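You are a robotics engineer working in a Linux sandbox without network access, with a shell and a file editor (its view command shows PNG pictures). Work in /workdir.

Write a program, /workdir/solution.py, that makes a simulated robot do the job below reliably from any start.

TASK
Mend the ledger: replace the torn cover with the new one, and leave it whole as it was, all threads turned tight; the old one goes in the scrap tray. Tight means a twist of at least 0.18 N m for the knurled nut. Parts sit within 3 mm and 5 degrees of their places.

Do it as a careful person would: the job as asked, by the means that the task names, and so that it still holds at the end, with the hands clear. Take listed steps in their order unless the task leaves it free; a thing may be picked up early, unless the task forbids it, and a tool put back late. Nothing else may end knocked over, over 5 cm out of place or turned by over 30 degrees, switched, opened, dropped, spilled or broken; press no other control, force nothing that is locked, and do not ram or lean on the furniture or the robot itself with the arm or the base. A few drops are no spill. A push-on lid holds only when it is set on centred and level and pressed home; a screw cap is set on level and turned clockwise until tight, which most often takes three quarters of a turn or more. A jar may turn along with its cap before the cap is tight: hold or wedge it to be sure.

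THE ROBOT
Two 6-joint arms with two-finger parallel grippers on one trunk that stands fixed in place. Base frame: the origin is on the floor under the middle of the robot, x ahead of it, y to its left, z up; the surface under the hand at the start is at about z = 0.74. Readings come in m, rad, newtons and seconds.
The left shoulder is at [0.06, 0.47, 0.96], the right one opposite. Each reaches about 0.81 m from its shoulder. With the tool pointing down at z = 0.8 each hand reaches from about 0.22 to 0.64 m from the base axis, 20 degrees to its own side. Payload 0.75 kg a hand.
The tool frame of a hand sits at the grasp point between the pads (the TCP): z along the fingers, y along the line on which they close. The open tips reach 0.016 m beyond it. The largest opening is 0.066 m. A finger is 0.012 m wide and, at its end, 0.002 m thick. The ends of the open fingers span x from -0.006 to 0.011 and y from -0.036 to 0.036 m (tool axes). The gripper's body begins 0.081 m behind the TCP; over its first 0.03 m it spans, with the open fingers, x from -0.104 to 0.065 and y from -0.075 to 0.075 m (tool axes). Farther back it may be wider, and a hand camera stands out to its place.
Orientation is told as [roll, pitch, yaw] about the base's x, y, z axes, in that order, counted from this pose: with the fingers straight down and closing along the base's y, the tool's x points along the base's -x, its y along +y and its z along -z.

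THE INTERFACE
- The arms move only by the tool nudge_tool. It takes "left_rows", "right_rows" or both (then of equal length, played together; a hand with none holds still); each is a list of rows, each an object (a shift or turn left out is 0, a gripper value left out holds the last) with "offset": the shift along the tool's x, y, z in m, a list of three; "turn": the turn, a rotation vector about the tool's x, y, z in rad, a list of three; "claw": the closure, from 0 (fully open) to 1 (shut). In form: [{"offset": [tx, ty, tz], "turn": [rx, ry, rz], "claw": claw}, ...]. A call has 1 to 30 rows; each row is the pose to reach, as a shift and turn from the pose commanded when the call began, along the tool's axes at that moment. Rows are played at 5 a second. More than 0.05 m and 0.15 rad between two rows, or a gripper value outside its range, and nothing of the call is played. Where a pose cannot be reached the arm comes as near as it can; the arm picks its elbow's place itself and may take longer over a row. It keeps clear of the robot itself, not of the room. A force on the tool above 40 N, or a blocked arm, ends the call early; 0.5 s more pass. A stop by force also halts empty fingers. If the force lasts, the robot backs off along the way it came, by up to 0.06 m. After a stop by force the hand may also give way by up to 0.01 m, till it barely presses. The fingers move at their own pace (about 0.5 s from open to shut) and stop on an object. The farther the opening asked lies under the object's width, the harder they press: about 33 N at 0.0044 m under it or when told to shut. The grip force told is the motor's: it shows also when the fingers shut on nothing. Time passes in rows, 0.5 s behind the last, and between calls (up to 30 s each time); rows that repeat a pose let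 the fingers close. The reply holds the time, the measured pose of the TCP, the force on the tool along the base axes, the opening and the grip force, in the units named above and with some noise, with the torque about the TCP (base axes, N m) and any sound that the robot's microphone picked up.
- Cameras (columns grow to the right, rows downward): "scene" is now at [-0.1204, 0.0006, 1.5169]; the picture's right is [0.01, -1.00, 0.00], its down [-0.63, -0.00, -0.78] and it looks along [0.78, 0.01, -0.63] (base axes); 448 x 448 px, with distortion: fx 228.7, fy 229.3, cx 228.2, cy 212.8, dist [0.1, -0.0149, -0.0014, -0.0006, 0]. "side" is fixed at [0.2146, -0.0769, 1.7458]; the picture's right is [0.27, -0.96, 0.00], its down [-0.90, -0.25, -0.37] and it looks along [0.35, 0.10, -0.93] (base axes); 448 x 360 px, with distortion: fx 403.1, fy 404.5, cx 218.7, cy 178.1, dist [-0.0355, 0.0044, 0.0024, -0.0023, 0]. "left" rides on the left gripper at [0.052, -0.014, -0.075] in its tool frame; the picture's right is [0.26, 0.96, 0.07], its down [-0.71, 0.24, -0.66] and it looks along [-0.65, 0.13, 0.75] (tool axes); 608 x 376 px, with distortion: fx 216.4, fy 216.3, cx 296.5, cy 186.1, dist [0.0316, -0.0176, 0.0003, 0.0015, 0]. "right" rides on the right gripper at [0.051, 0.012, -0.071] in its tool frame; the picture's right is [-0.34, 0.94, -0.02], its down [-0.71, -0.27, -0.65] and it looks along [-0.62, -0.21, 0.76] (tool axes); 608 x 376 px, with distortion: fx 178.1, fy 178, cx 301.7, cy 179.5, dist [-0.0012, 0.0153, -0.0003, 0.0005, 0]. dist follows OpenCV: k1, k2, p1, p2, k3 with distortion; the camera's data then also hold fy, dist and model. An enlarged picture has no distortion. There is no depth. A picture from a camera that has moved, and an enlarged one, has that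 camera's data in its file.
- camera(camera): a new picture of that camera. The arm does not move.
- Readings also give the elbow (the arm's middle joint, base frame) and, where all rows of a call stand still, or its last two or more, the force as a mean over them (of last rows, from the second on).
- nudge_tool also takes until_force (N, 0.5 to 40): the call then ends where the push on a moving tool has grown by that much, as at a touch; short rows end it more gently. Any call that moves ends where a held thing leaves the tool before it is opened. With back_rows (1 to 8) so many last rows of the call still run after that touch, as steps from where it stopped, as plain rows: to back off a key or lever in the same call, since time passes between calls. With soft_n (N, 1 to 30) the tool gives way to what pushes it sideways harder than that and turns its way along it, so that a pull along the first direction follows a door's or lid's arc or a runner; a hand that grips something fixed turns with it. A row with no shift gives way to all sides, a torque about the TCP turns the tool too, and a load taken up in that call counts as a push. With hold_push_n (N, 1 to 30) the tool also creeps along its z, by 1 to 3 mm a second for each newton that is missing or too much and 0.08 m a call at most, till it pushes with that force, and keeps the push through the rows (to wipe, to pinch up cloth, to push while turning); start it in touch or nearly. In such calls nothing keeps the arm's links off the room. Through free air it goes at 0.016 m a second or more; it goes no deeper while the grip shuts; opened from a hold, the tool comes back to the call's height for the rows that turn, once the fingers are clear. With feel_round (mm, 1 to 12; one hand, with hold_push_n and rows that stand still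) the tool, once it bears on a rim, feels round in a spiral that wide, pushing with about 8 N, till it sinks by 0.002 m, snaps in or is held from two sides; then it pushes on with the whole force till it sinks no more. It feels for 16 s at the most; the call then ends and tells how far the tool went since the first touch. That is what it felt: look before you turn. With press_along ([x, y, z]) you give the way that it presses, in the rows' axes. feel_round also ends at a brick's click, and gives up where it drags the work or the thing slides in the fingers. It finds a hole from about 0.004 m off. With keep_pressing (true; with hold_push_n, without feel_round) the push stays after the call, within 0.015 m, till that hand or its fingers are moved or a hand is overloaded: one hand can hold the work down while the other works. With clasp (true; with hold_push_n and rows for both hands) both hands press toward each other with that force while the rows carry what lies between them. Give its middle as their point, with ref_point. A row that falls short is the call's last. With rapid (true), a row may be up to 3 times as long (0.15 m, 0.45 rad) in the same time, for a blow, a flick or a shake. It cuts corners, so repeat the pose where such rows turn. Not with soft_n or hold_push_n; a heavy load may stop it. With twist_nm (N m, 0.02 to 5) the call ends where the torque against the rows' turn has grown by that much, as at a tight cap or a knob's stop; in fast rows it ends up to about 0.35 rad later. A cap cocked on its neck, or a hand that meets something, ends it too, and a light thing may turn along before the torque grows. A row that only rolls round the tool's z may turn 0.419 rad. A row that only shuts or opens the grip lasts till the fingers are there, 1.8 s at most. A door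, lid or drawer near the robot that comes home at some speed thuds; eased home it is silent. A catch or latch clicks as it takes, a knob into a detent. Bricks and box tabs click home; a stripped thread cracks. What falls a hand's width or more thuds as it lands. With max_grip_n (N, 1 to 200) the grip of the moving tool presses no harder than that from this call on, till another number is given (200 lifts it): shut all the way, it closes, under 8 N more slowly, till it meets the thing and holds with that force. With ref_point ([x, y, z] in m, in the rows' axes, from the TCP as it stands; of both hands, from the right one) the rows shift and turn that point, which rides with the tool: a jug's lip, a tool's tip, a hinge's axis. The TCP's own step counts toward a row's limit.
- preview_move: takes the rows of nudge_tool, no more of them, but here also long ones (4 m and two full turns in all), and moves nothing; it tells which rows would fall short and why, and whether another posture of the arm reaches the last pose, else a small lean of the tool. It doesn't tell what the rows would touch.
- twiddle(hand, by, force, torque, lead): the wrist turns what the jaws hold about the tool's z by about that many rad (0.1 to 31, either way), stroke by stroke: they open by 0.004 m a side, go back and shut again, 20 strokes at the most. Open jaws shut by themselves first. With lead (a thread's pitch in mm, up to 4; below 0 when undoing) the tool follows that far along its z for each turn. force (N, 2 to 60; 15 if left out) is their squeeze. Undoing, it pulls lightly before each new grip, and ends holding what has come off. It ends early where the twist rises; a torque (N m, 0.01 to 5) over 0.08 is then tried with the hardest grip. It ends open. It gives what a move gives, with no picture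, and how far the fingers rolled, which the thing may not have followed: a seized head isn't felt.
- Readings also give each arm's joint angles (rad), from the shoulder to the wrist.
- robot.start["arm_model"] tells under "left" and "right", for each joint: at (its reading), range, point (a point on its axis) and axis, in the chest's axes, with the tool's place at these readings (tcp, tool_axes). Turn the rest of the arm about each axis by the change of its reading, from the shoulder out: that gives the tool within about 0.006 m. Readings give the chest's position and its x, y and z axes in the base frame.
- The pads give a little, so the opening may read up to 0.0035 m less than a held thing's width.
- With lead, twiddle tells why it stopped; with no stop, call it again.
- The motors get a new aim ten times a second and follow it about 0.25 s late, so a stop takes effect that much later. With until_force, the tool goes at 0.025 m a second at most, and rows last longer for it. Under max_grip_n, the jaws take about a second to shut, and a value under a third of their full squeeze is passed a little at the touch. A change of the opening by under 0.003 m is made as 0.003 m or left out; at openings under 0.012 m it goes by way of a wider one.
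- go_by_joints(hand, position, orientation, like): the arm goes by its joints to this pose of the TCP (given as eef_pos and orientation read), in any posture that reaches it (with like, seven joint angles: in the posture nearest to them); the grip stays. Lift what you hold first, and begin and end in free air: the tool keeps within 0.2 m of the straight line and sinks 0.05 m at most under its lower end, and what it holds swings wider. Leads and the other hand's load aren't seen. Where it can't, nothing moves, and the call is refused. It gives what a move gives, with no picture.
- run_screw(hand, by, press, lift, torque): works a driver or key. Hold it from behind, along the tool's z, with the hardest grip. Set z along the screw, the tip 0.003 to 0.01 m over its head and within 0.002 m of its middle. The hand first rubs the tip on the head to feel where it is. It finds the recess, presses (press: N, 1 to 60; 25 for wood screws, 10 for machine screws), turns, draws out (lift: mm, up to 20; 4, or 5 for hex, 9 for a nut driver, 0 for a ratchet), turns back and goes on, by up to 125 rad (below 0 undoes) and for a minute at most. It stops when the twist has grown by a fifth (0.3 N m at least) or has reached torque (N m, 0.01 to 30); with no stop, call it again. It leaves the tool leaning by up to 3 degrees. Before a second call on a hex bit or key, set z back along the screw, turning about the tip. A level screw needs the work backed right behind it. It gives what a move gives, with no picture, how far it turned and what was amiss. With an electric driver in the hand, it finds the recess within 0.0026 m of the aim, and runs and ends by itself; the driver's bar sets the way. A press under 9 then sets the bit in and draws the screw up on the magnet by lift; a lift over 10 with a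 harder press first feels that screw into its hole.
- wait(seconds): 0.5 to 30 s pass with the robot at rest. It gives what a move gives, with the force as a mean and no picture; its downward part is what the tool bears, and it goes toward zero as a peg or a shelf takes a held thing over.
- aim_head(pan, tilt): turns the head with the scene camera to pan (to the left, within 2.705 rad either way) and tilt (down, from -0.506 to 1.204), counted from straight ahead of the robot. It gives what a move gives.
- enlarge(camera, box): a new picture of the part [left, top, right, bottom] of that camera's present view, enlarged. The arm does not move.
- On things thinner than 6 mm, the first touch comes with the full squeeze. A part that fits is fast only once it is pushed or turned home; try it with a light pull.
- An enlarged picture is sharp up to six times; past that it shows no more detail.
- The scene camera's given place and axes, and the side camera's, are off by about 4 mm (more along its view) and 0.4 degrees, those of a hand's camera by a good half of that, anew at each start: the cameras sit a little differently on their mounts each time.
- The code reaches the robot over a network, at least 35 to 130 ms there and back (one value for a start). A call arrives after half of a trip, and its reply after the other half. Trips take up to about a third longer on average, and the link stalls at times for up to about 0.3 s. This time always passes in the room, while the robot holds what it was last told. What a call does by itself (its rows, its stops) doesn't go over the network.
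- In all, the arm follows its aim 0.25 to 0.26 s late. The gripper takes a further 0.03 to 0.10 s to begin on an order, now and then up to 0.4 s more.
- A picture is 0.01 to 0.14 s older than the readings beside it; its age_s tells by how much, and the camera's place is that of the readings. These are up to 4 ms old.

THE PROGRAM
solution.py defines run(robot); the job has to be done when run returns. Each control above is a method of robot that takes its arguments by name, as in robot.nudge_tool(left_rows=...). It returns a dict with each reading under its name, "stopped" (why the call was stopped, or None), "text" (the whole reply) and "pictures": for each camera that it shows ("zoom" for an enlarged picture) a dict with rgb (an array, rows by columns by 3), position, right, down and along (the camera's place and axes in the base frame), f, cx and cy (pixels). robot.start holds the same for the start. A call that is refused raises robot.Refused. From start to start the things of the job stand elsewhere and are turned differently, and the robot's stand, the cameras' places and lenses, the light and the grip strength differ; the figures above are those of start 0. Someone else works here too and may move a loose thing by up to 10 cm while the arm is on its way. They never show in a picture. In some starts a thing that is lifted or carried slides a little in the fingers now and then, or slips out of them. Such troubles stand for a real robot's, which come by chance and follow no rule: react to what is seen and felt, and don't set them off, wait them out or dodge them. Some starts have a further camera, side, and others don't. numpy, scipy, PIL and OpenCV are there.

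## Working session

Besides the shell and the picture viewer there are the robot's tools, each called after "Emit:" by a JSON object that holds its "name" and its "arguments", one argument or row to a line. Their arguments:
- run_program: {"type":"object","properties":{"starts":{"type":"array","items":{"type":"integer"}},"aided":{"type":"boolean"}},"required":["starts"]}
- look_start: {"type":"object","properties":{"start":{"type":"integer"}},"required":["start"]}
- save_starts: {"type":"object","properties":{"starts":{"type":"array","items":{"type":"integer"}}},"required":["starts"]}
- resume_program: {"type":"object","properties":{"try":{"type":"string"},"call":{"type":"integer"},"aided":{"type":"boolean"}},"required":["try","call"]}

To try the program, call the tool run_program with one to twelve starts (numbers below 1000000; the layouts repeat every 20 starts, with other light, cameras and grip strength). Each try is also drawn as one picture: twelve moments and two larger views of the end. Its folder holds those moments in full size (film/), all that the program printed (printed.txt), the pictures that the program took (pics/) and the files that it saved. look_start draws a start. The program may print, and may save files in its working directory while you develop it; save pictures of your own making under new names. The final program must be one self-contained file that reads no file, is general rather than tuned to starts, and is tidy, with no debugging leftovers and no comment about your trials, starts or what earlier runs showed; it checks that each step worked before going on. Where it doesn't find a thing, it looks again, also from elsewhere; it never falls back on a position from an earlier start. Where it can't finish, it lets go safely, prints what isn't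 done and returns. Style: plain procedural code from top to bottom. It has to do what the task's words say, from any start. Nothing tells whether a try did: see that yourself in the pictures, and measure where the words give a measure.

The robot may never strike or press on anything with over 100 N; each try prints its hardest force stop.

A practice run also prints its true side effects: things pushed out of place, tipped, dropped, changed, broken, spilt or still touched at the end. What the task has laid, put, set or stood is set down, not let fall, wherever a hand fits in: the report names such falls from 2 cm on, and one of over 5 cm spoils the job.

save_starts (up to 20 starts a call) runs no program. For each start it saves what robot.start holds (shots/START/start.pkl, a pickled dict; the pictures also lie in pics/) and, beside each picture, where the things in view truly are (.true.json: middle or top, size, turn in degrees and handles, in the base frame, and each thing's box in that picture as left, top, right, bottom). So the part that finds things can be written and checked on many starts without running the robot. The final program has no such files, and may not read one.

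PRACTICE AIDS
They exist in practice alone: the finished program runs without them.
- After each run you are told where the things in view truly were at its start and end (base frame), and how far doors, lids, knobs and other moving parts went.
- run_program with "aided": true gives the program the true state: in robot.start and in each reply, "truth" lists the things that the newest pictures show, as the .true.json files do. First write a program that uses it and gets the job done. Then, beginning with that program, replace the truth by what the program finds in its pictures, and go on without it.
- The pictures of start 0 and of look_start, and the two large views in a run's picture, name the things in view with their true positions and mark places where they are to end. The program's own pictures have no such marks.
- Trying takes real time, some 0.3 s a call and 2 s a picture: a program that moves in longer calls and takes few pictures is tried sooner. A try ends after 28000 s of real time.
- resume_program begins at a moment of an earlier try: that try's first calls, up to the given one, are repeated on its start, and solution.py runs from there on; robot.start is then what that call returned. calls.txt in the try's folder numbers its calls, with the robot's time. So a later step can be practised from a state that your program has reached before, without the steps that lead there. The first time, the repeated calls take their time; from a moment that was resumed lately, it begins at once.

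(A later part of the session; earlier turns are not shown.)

```bash
cd /workdir/dev; cat src/i_room.py src/j_nuts.py src/jj_fallen.py
```

```text
# ---------------------------------------------------------------- room on the table

FINGER_ROOM = 0.062


def footprint(name, pose):
    """Points spread over a thing's underside."""
    corners = SHAPES[name][0][0] * size[name]
    xs, ys, _ = np.linspace(corners.min(0), corners.max(0), 2 + int(np.ptp(corners) / 0.022)).T
    return carry(pose, [(x, y, 0) for x in xs for y in ys])


def gap_to(name, pose, points):
    """How far points lie from a thing's footprint; below zero inside it."""
    corners = SHAPES[name][0][0][:, :2] * size[name][:2]
    local = (points[..., :2] - pose[:2, 3]) @ level(pose)[:2, :2]
    beyond = np.maximum(corners.min(0) - local, local - corners.max(0))
    return norm(np.maximum(beyond, 0)) + np.minimum(beyond.max(-1), 0)


def height_under(points, names):
    """The height of the topmost of these things, or of the table, under each point."""
    heights = np.full(len(points), table["height"])
    for name in names:
        local = carry(inv(place[name]), points) / size[name]
        for corners, _, _ in SHAPES[name]:
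            inside = ((local > corners.min(0)) & (local < corners.max(0)))[:, :2].all(1)
            heights = np.maximum(heights, inside * carry(place[name], corners * size[name])[:, 2].max())
    return heights


def map_room():
    """Map how far each spot is from the table's edge and from foreign things, and from the bulky ones alone."""
    known = np.zeros(MAP_SHAPE, np.uint8)
    for _, ring, _, _ in outlines(place, table["view"]["pose"][:3, 3]):
        paint(known, ring, 1)
    free = cv2.morphologyEx(table["bare"] | cv2.dilate(known, np.ones((9, 9))), cv2.MORPH_CLOSE, np.ones((5, 5)))
    rows, columns = np.indices(MAP_SHAPE)
    inner = np.flatnonzero(table["top"].any(0))[40:-40]
    front = np.polyval(np.polyfit(inner, table["top"].argmax(0)[inner], 1), columns)
    before = np.uint8((np.cumsum(table["top"], 0) < 4) & (rows < front + 10))
    _, patches, stats, _ = cv2.connectedComponentsWithStats(1 - (free | before))
    bulky = (patches > 0) & (stats[patches, cv2.CC_STAT_AREA] > 150)
    for key, clear in (("room", free & table["top"]), ("headroom", ~bulky)):
        inside, outside = (cv2.distanceTransform(np.uint8(clear == side), cv2.DIST_L2, 5) for side in (1, 0))
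        table[key] = CELL * (inside - outside)


def mapped(key, points):
    cells = np.clip(np.rint((points[..., :2] - MAP_CORNER) / CELL), 0, np.subtract(MAP_SHAPE, 1)).astype(int)
    return table[key][cells[..., 0], cells[..., 1]]


def on_table(pose):
    return at(z=table["height"] - pose[2, 3]) @ level(pose)


def free_pose(hand, name, others, reach):
    """The nearest pose at which a thing lies on the table, within reach and at given gaps from the others."""
    middle = footprint(name, at()).mean(0)
    handles = [(x * size[name][0] * (name == "ledger"), 0, 0) for x in POST_X]
    steps = 0.03 * np.sinh(np.linspace(-3, 3, 51))
    shifts = np.stack(np.meshgrid(steps, steps, 0), -1).reshape(-1, 1, 3)
    found = []
    for yaw in np.linspace(-0.42, 0.42, 13):
        pose = on_table(place[name]) @ at(*middle) @ about(z=yaw) @ at(*-middle)
        body, grips = footprint(name, pose) + shifts, carry(pose, handles) + shifts
        room = mapped("room", body.mean(1, keepdims=True))
        margins = [room - 0.06 - middle[1] * (name != "ledger") / 2, 10 * (room - 0.04),
                   mapped("headroom", body) - 0.01, mapped("headroom", grips) - 0.1,
                   reach - reach_of(hand, grips), reach_of(hand, grips) - 0.25]
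        for other, there, gap in others:
            margins += [gap_to(other, there, body) - gap, gap_to(other, there, grips) - FINGER_ROOM - 0.006]
        lack = np.maximum(-np.transpose([margin.min(1) for margin in margins]), 0)
        cost = 30 * norm(lack) + np.hypot(norm(shifts[:, 0]), 0.1 * yaw)
        found.append((cost.min(), at(*shifts[cost.argmin(), 0]) @ pose))
    return min(found, key=lambda entry: entry[0])[1]


def neighbours(name):
    return [(other, place[other], 0.05 if other.startswith("nut") else 0.025) for other in place if other != name]


def spare_spot(hand, name):
    return free_pose(hand, name, neighbours(name), 0.525)


def set_down(robot, hand, pose):
    """Set what a hand holds on the table, with the hand straight over or under this pose."""
    name, in_hand = held[hand]
    pose = at(z=table["height"] - corners_of([name], {name: pose @ in_hand})[:, 2].min()) @ pose
    move_over(robot, hand, at(z=0.02) @ pose)
    touch_down(robot, hand, pose)
    let_go(robot, hand, NUT_OPENING)


def lay_aside(robot, hand):
    """Set what a hand holds down on the nearest free spot."""
    name = held[hand][0]
    spot = spare_spot(hand, name)
    set_down(robot, hand, nut_over(spot[:3, 3]) if name.startswith("nut") else holding_at(hand, spot))


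# ---------------------------------------------------------------- the nuts

STROKE = 2.85
LEAD = 0.001
TIGHT = 0.2
FIRM = 0.32
TIP = {"nut0": "tip0", "nut1": "tip1"}
undone = {"nut0": 0, "nut1": 0}


def note_off(name):
    """Count a nut as a loose thing, and its post's tip as part of the ledger."""
    if name in book:
        book[book.index(name)] = TIP[name]
        place[TIP[name]] = place["ledger"] @ on_ledger(name)


def note_on(name):
    book[book.index(TIP[name])] = name
    del place[TIP[name]]


def grip_spot(name):
    return place[name][:3, 3] + NUT_GRIP * UP


def reach_nut(robot, name):
    """Bring the open fingers down round a nut."""
    set_opening(robot, "right", NUT_OPENING)
    move_over(robot, "right", facing("right", grip_spot(name) + 0.035 * UP))
    if name in book:
        look(robot, "right", book, enough=0.4)
    see_brass(robot, name, 0.004)
    pose = facing("right", grip_spot(name))
    glide(robot, "right", at(z=0.02) @ pose, at(z=0.003) @ pose, pace=0.008)
    settle(robot, "right", pose @ at(*-PADS), 0.0008)


def wind_up(robot, name, angle):
    """Turn the open fingers round a nut to an angle, and centre them on it."""
    if tilt_of(hand_pose("right") @ DOWN) > 0.08:
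        reach_nut(robot, name)
    spin(robot, grip_spot(name), angle, width=NUT_OPENING, max_grip_n=200)
    see_brass(robot, name)
    now = hand_pose("right")
    settle(robot, "right", at(*grip_spot(name) - carry(now, PADS)) @ now, 0.0013)


def thread_left(name):
    return place[name][2, 3] - (place["ledger"] @ on_ledger(name))[2, 3]


def advance(name, angle):
    """Reckon with a nut's way along its thread as it is turned on by an angle."""
    left = thread_left(name)
    place[name] = at(z=np.clip(-LEAD * angle / (2 * np.pi), -left, THREAD_START - left)) @ place[name]


def stroke(robot, name, way, anchor, **options):
    """Give a nut most of a turn, on (1) or off (-1), leaning toward the anchor so that the ledger doesn't wander."""
    wind_up(robot, name, -way * STROKE)
    advance(name, 2 * way * STROKE)
    pull = np.clip(0.3 * (anchor - grip_spot(name)), -0.001, 0.001) * (1, 1, 0)
    stopped = spin(robot, grip_spot(name) + pull, way * STROKE, width=0, **options)
    check_grip("right", name)
    return stopped


def is_fast(robot, name):
    """Try the gripped nut with a light pull, and ease off again if its thread holds it."""
    low = hand_pose("right")
    for _ in range(2):
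        creep(robot, "right", at(z=0.008) @ low)
    check_grip("right", name)
    if miss_of("right", low)[2] < -0.0045:
        return False
    creep(robot, "right", low)
    return True


def unscrew(robot, name):
    """Undo a nut and lift it off its post."""
    reach_nut(robot, name)
    anchor = grip_spot(name)
    for _ in range(12):
        stroke(robot, name, -1, anchor)
        undone[name] += 1
        if undone[name] >= 8:
            see_brass(robot, name, 0.002)
            note_grip("right", name)
            if not is_fast(robot, name):
                note_off(name)
                glide(robot, "right", raised(hand_pose("right")), pace=0.008)
                spin(robot, place[name][:3, 3], 0)
                return
            del held["right"]
    raise Trouble(f"the {LABELS[name]} doesn't come off")


def take_nut_off(robot, name):
    """Undo a nut and lay it on the table, out of the way."""
    take_stock(robot)
    if draw_near(robot, name) or name in in_doubt and not recover_nut(robot, name):
        return False
    if name not in book:
        return True
    unscrew(robot, name)
    lay_aside(robot, "right")
    return False


def set_nut_on(robot, name):
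    """Fetch a nut, gauge its height on the spine, set it over the plain tip of its post and start it."""
    post = TIP[name]
    outlook = 0.058 * UP + 0.007 * unit((place[post][:3, 3] - SHOULDER["right"]) * (1, 1, 0))
    reach_nut(robot, name)
    grip(robot, "right", name)
    for _ in range(5):
        move_over(robot, "right", nut_over(place[post][:3, 3] + outlook))
        see_brass(robot, post, 0.004)
        beside = place[post][:3, 3] - 0.4 * on_ledger(post)[0, 3] * place["ledger"][:3, 0]
        glide(robot, "right", nut_over(beside + 0.02 * UP))
        touch_down(robot, "right", nut_over(beside))
        place[name] = at(*place[name][:2, 3], beside[2])
        note_grip("right", name)
        glide(robot, "right", nut_over(beside + 0.02 * UP), nut_over(place[post][:3, 3] + outlook), pace=0.01)
        see_brass(robot, name, 0.002)
        note_grip("right", name)
        see_brass(robot, post)
        seat = nut_over(place[post][:3, 3] + THREAD_START * UP)
        glide(robot, "right", at(z=0.03) @ seat, at(z=0.01) @ seat, pace=0.008)
        settle(robot, "right", at(z=0.008) @ seat)
        circle_down(robot, seat, 0.0045, 0.0015, 0.003)
        creep(robot, "right", at(z=-0.002) @ hand_pose("right"))
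        if miss_of("right", seat)[2] > -0.003:
            follow(robot, "right", roll_path(place[name][:3, 3], 2.0, 0.12), push=-2 * UP)
            if is_fast(robot, name):
                let_go(robot, "right", NUT_OPENING)
                place[name] = place[post] @ at(z=THREAD_START)
                note_on(name)
                return
    raise Trouble(f"the {LABELS[name]} doesn't go on its post")


def twist_after(robot, path):
    follow(robot, "right", path)
    return readings["right_moment"][2]


def tighten(robot, name):
    """One stroke in short steps with the hardest grip; tells whether the twist, less the wrist's drag, got tight."""
    wind_up(robot, name, -STROKE)
    drags = [twist_after(robot, [joints]) for joints in roll_path(grip_spot(name), 0.25 - STROKE, 0.06)]
    set_opening(robot, "right", 0)
    path, twists = roll_path(carry(hand_pose("right"), PADS), STROKE, 0.06), []
    while path:
        count = 3 if len(twists) > 2 and max(twists[-3:]) < 0.1 else 1
        twists.append(twist_after(robot, path[:count]) - np.mean(drags))
        check_grip("right", name)
        advance(name, 0.06 * count)
        del path[:count]
        if np.clip(np.subtract(twists[-8:], TIGHT), 0, 0.1).sum() > 0.15:
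            if np.mean(twists[-2:]) < FIRM:
                follow(robot, "right", path[:2])
            let_go(robot, "right", NUT_OPENING)
            return True
        if twists[-1] < 0.08:
            drags.append(readings["right_moment"][2])
    return False


def put_nut_on(robot, name):
    """Spin a nut most of the way on with a light grip, and tighten it."""
    take_stock(robot)
    if draw_near(robot, name) or name in in_doubt and not recover_nut(robot, name):
        return False
    if name not in book:
        set_nut_on(robot, name)
        reach_nut(robot, name)
        anchor = grip_spot(name)
        for _ in range(4):
            if stroke(robot, name, 1, anchor, twist_nm=0.14, max_grip_n=14):
                break
    reach_nut(robot, name)
    for _ in range(8):
        if tighten(robot, name):
            see_brass(robot, name)
            if thread_left(name) > 0.002:
                raise Trouble(f"the {LABELS[name]} binds before it is down")
            return True
    raise Trouble(f"the {LABELS[name]} doesn't get tight")


# ---------------------------------------------------------------- a nut that may have fallen

# Points on the outside of the open fingers, the gripper's body and its camera, in the tool's frame.
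HAND_HULL = np.vstack([block(-0.008, 0.013, -0.027, 0.027, 0.012, 0),
                       block(-0.013, 0.018, -0.045, 0.045, -0.005, -0.02),
                       block(-0.016, 0.021, -0.062, 0.062, -0.03, -0.04),
                       block(-0.11, -0.09, -0.04, 0.04, -0.075, -0.1),
                       block(-0.11, -0.08, -0.013, 0.013, -0.075, -0.1),
                       block(0.04, 0.08, -0.025, 0.04, -0.05, -0.09)])
LEANS = 0.13 * np.arange(-5, 6)
TALL = 0.178
in_doubt = set()
failed_stances = []


def brass_flux(view, point):
    """A patch of a view round a point, whose sum over a figure tells how much of its outline has brass inside."""
    yellow = cv2.GaussianBlur(view["tone"] @ np.float32([0.1, 0.9, -1]), (0, 0), 2)
    slopes = np.array(np.gradient(yellow))
    down, across = slopes * view["clear"] / (np.hypot(*slopes) + 0.015)
    return cv2.getRectSubPix(-np.gradient(down)[0] - np.gradient(across)[1], (361, 361), pixels(view, point).tolist())


def match_figure(view, flux, corners, point):
    """How well the figure of some corners matches near its expected place, and the sight line on which it does."""
    ring = cv2.convexHull(np.int32(16 * (pixels(view, corners) - pixels(view, point) + 100)))
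    figure = cv2.fillConvexPoly(np.zeros((201, 201), np.float32), ring, 1, shift=4)
    _, best, _, spot = cv2.minMaxLoc(cv2.matchTemplate(flux, figure, cv2.TM_CCORR))
    sight = (pixels(view, point) + spot - 80 - view["middle"]) / view["focal"]
    return 16 * best / cv2.arcLength(ring, True), unit(view["pose"][:3, :3] @ (*sight, 1))


def hole_contrast(views, pose):
    """How much darker than all round it the middle of a nut's underside would be in this pose, where that shows."""
    spots = np.array([(x, y, 0) for x in np.linspace(-0.002, 0.002, 9) for y in np.linspace(-0.002, 0.002, 9)])
    contrasts = []
    for view in views:
        if unit(pose[:3, 3] - view["pose"][:3, 3]) @ pose[:3, 2] > 0.17:
            inner, outer = (sample(view["tone"][..., 1], pixels(view, carry(pose, spots[:, None] + drum(radius, 0, 0))))
                            for radius in (0.0018, 0.0055))
            contrasts.append((np.percentile(outer, 10, axis=1) - np.median(inner, 1)).max())
    return np.median(contrasts) if contrasts else 0.12


def nut_pose(views, name, middle):
    """The pose, however turned, at which a nut's outline shows best in all views, and how well."""
    fluxes = [brass_flux(view, middle) for view in views]
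    found = []
    for k, tilt in enumerate(np.arccos(np.linspace(1, -1, 300))):
        turn = about(z=2.4 * k) @ about(y=tilt)
        corners = corners_of([name], {name: at(*middle) @ turn @ at(*-NUT_MIDDLE)})
        scores, sights = zip(*(match_figure(view, flux, corners, middle) for view, flux in zip(views, fluxes)))
        found.append((np.mean(scores) + 0.04 * (np.sin(tilt) < 0.01), turn, scores, sights))
    score, turn, scores, sights = max(found, key=lambda entry: entry[0])
    weights = np.interp(scores, (0.25, 0.5), (0.001, 1))
    flats = [weight * (np.eye(3) - np.outer(sight, sight)) for weight, sight in zip(weights, sights)]
    middle = np.linalg.solve(sum(flats), sum(flat @ view["pose"][:3, 3] for flat, view in zip(flats, views)))
    sides = [at(*middle) @ turn @ about(x=flip) @ at(*-NUT_MIDDLE) for flip in (0, np.pi)]
    return max(sides, key=lambda side: hole_contrast(views, side)), score


def intrusion(name, pose, margin):
    """How far the hand in this pose would reach into the known things, or over foreign ones that may be tall."""
    hull = carry(pose, HAND_HULL)
    known = height_under(hull, set(place) - {name}) - hull[:, 2]
    foreign = margin - mapped("headroom", hull[hull[:, 2] < table["height"] + TALL])
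    return np.maximum(np.r_[known, 0.1 * foreign], 0).sum()


def viewpoint(middle, bearing, height):
    """The right hand's pose, within reach, from which its camera looks at a point from one side."""
    spot = within_reach("right", raised(facing("right", middle), height) @ about(z=bearing) @ at(x=0.09))[:3, 3]
    return at(*spot) @ about(z=np.arctan2(*(middle - spot)[1::-1])) @ DOWN


def inspect_nut(robot, name):
    """Look at a nut from three free sides, or else from high up, and tell its pose, or None if it isn't there."""
    middle, views = carry(place[name], NUT_MIDDLE), []
    set_opening(robot, "right", FULL_OPENING)
    poses = [viewpoint(middle, bearing, CARRY_HEIGHT) for bearing in np.linspace(-1.6, 1.6, 9)]
    poses = [pose for pose in poses if not intrusion(name, pose, 0.022)]
    if len(poses) < 3:
        poses = [viewpoint(middle, bearing, TALL + 0.04) for bearing in (-1, 0, 1)]
    for pose in (poses[0], poses[len(poses) // 2], poses[-1]):
        move_over(robot, "right", pose)
        act(robot.wait, seconds=0.5)
        views.append(snap(robot, "right", middle + drum(0.04, 0, 0)))
    rough, _ = nut_pose(views, name, middle)
    if norm(rough[:3, 3] - middle) > 0.04:
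        return None
    pose, score = nut_pose(views, name, carry(rough, NUT_MIDDLE))
    return pose if score > 0.42 else None


def best_stance(name, middle, leans, cost):
    """The hand's pose round a nut's middle, turned any way and at one of the leans, that has room and costs least."""
    found = []
    for roll in np.linspace(-2.8, 2.8, 57):
        for lean in leans:
            pose = facing("right", middle) @ about(z=roll) @ about(y=lean) @ at(*-PADS) @ at(z=-0.012)
            lack = intrusion(name, pose, 0.01) + max(overreach("right", raised(pose, 0.14)), 0)
            _, _, elbow, swing, wrist, _ = joints_for("right", pose)
            awkward = 0.3 * (wrist < 0.3 or abs(swing) > 2.2) + 10 * max(elbow - 2.48, 0)
            failures = sum(np.linalg.norm((pose - old) * (1, 1, 1, 20)) < 0.45 for old in failed_stances)
            found.append((100 * lack + awkward + failures + 0.02 * abs(roll) + cost(pose), pose))
    return min(found, key=lambda entry: entry[0])[1]


def turn_nut_up(robot, name):
    """Grip a nut across its rim and set it on the open table, turned so far toward upright that it tips on."""
    axis = place[name][:3, 2]
    pose = best_stance(name, carry(place[name], NUT_MIDDLE), LEANS[LEANS >= 0],
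                       lambda pose: 5 * abs(pose[:3, 1] @ axis) + tilt_of(DOWN @ inv(pose) @ place[name]))
    failed_stances.append(pose)
    set_opening(robot, "right", NUT_OPENING)
    travel(robot, "right", within_reach("right", raised(pose, TALL + 0.02)))
    move_over(robot, "right", at(z=0.04) @ pose)
    glide(robot, "right", at(z=0.02) @ pose, at(z=0.003) @ pose, pace=0.008)
    if miss_of("right", pose)[2] < -0.012:
        raise Trouble(f"the hand can't get down to the {LABELS[name]}")
    settle(robot, "right", pose)
    grip(robot, "right", name)
    failed_stances.clear()
    glide(robot, "right", raised(pose, 0.14), pace=0.008)
    spot = spare_spot("right", name)[:3, 3]
    pose = best_stance(name, spot + 0.012 * UP, LEANS, lambda pose: tilt_of(pose @ held["right"][1]))
    travel(robot, "right", raised(pose, 0.14))
    set_down(robot, "right", pose)


def lies_handy(name):
    """Tells whether the right hand can come straight down round a loose nut, or no spot would be better."""
    spot = place[name][:3, 3]
    gap = min(gap_to(other, pose, spot) for other, pose, _ in neighbours(name))
    headroom = mapped("headroom", carry(facing("right", spot), HAND_HULL)).min()
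    roomy = gap > 0.033 and headroom > 0.01 and reach_of("right", spot) < NUT_REACH + 0.012
    return roomy or norm((spare_spot("right", name) - place[name])[:2, 3]) < 0.015


def recover_nut(robot, name):
    """Tells whether a nut sits on its post or stands upright on the open table; if not, works toward that."""
    pose = inspect_nut(robot, name)
    note_off(name)
    if pose is None:
        return False
    upright, spot = tilt_of(pose) < 0.25, pose[:3, 3]
    place[name] = at(*spot) if upright else pose
    if upright and TIP[name] in book and norm((spot - place[TIP[name]][:3, 3])[:2]) < 0.008:
        note_on(name)
    elif not upright or not lies_handy(name):
        turn_nut_up(robot, name)
        return False
    in_doubt.discard(name)
    return True
```

```bash
cd /workdir/dev; cat vo.py; for r in 057 058 063 064; do echo $r; grep -c "left the tool" ../runs/${r}_start*/printed.txt | sed 's/.*start//; s/\/printed.txt//' | tr '\n' ' '; echo; done; ls ../runs/064_start341/pics | wc -l;  ls ../runs/064_start341/pics | head
```

```text
# vo.py run start : the program's own overview pictures in a row
import sys,glob,cv2,numpy as np,os
d=f'/workdir/runs/{int(sys.argv[1]):03d}_start{sys.argv[2]}/pics/'
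F=sorted(glob.glob(d+'*_scene.png'),key=lambda f:int(os.path.basename(f).split('_')[0]))[1:]
T=[]
for f in F:
    im=cv2.imread(f)[150:265,130:370].copy(); cv2.putText(im,os.path.basename(f).split('_')[0],(2,12),0,.45,(0,255,255),1); T.append(im)
while len(T)%5: T.append(T[0]*0)
cv2.imwrite('/workdir/pics/a.png',np.vstack([np.hstack(T[i:i+5]) for i in range(0,len(T),5)])); print(len(F))
057
210:0 310:2 311:0 312:0 313:0 314:0 315:5 316:0 317:1 318:0 319:0 
058
320:0 321:0 322:2 323:0 324:2 325:0 326:0 327:1 328:0 329:0 
063
3:1 330:1 331:2 332:0 333:0 334:0 335:0 336:0 337:2 338:0 339:1 
064
340:0 341:1 342:1 343:2 344:1 345:0 346:0 347:1 348:0 349:2 
448
000_left.json
000_left.png
000_right.json
000_right.png
000_scene.json
000_scene.png
000_side.json
000_side.png
004_scene.json
004_scene.png
```

```bash
cd /workdir/dev; for s in 064_start340 064_start345 064_start346 064_start341 064_start342 064_start343 064_start344 064_start347 064_start349 063_start330 063_start331 063_start337 063_start339; do echo -n "$s: "; ls ../runs/$s/pics | grep '_scene.png' | sed 's/_scene.png//' | sort -n | awk '{printf "%d(+%d) ", $1, $1-p; p=$1}'; echo; done; python vo.py 64 343
```

```text
064_start340: 0(+0) 5(+5) 53(+48) 100(+47) 134(+34) 159(+25) 169(+10) 248(+79) 260(+12) 341(+81) 353(+12) 429(+76) 437(+8) 476(+39) 672(+196) 874(+202) 908(+34) 942(+34) 963(+21) 
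064_start345: 0(+0) 4(+4) 52(+48) 98(+46) 124(+26) 155(+31) 179(+24) 188(+9) 266(+78) 275(+9) 346(+71) 355(+9) 428(+73) 436(+8) 478(+42) 682(+204) 880(+198) 914(+34) 951(+37) 972(+21) 
064_start346: 0(+0) 5(+5) 53(+48) 100(+47) 127(+27) 152(+25) 165(+13) 248(+83) 260(+12) 343(+83) 355(+12) 430(+75) 438(+8) 481(+43) 764(+283) 966(+202) 1001(+35) 1035(+34) 1057(+22) 
064_start341: 0(+0) 4(+4) 54(+50) 101(+47) 131(+30) 144(+13) 227(+83) 239(+12) 322(+83) 334(+12) 386(+52) 437(+51) 445(+8) 488(+43) 758(+270) 1019(+261) 1056(+37) 1093(+37) 
064_start342: 0(+0) 4(+4) 52(+48) 99(+47) 126(+27) 152(+26) 161(+9) 241(+80) 250(+9) 323(+73) 332(+9) 381(+49) 435(+54) 443(+8) 484(+41) 696(+212) 895(+199) 933(+38) 968(+35) 991(+23) 
064_start343: 0(+0) 5(+5) 55(+50) 102(+47) 134(+32) 160(+26) 169(+9) 244(+75) 253(+9) 325(+72) 378(+53) 387(+9) 461(+74) 469(+8) 509(+40) 737(+228) 948(+211) 985(+37) 1020(+35) 1040(+20) 1060(+20) 
064_start344: 0(+0) 4(+4) 54(+50) 100(+46) 131(+31) 158(+27) 167(+9) 244(+77) 253(+9) 337(+84) 346(+9) 419(+73) 427(+8) 467(+40) 490(+23) 719(+229) 950(+231) 985(+35) 1021(+36) 1041(+20) 
064_start347: 0(+0) 5(+5) 53(+48) 100(+47) 110(+10) 186(+76) 230(+44) 257(+27) 328(+71) 337(+9) 409(+72) 417(+8) 458(+41) 664(+206) 854(+190) 889(+35) 922(+33) 
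064_start349: 0(+0) 4(+4) 52(+48) 99(+47) 108(+9) 189(+81) 198(+9) 270(+72) 316(+46) 370(+54) 379(+9) 452(+73) 460(+8) 506(+46) 523(+17) 763(+240) 977(+214) 1011(+34) 1045(+34) 1065(+20) 
063_start330: 0(+0) 5(+5) 53(+48) 100(+47) 128(+28) 152(+24) 176(+24) 185(+9) 266(+81) 275(+9) 350(+75) 359(+9) 432(+73) 440(+8) 482(+42) 653(+171) 833(+180) 875(+42) 912(+37) 933(+21) 
063_start331: 0(+0) 5(+5) 55(+50) 102(+47) 129(+27) 157(+28) 167(+10) 248(+81) 260(+12) 343(+83) 389(+46) 447(+58) 457(+10) 530(+73) 538(+8) 579(+41) 801(+222) 1017(+216) 1053(+36) 1089(+36) 1109(+20) 
063_start337: 0(+0) 4(+4) 52(+48) 99(+47) 127(+28) 154(+27) 180(+26) 190(+10) 271(+81) 280(+9) 359(+79) 368(+9) 396(+28) 451(+55) 459(+8) 502(+43) 556(+54) 770(+214) 968(+198) 1001(+33) 1036(+35) 1057(+21) 
063_start339: 0(+0) 4(+4) 52(+48) 98(+46) 125(+27) 136(+11) 218(+82) 227(+9) 304(+77) 313(+9) 361(+48) 437(+76) 445(+8) 484(+39) 686(+202) 865(+179) 900(+35) 938(+38) 960(+22) 
20
```

View /workdir/pics/a.png

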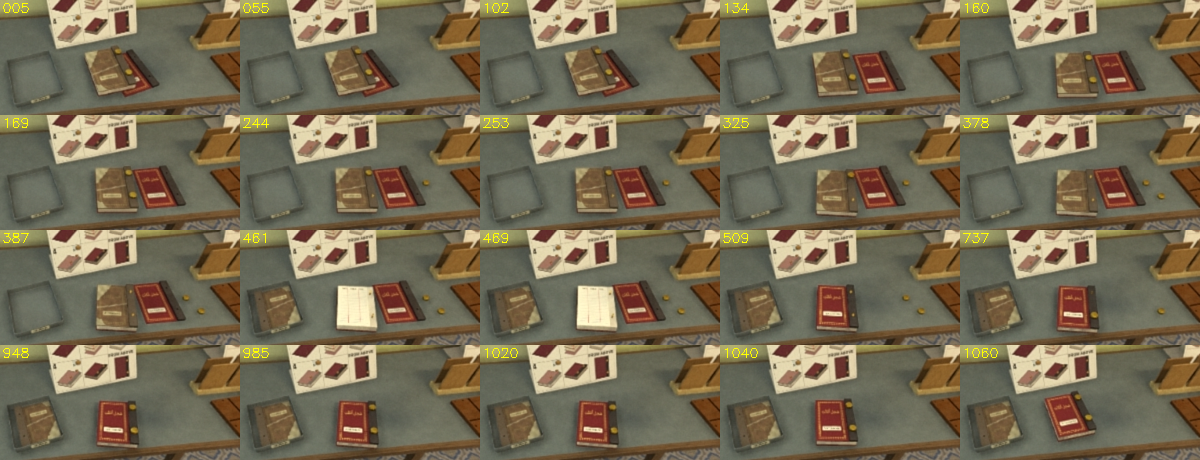

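```bash
cd /workdir/dev; python - <<'E'
import cv2,numpy as np
rows=[]
for s,ns in {341:[334,386,437,488,1093],342:[332,381,435,484,991],344:[427,467,490,719,1041],347:[110,186,230,257,922],349:[198,270,316,370,523]}.items():
    r=[]
    for n in ns:
        im=cv2.imread(f'/workdir/runs/064_start{s}/pics/{n:03d}_scene.png')[145:270,110:370].copy()
        cv2.putText(im,f'{s}:{n}',(2,12),0,.45,(0,255,255),1); r.append(im)
    rows.append(np.hstack(r))
cv2.imwrite('/workdir/pics/a.png',cv2.resize(np.vstack(rows),None,fx=1.3,fy=1.3,interpolation=cv2.INTER_CUBIC))
E
```

```text
(no output)
```

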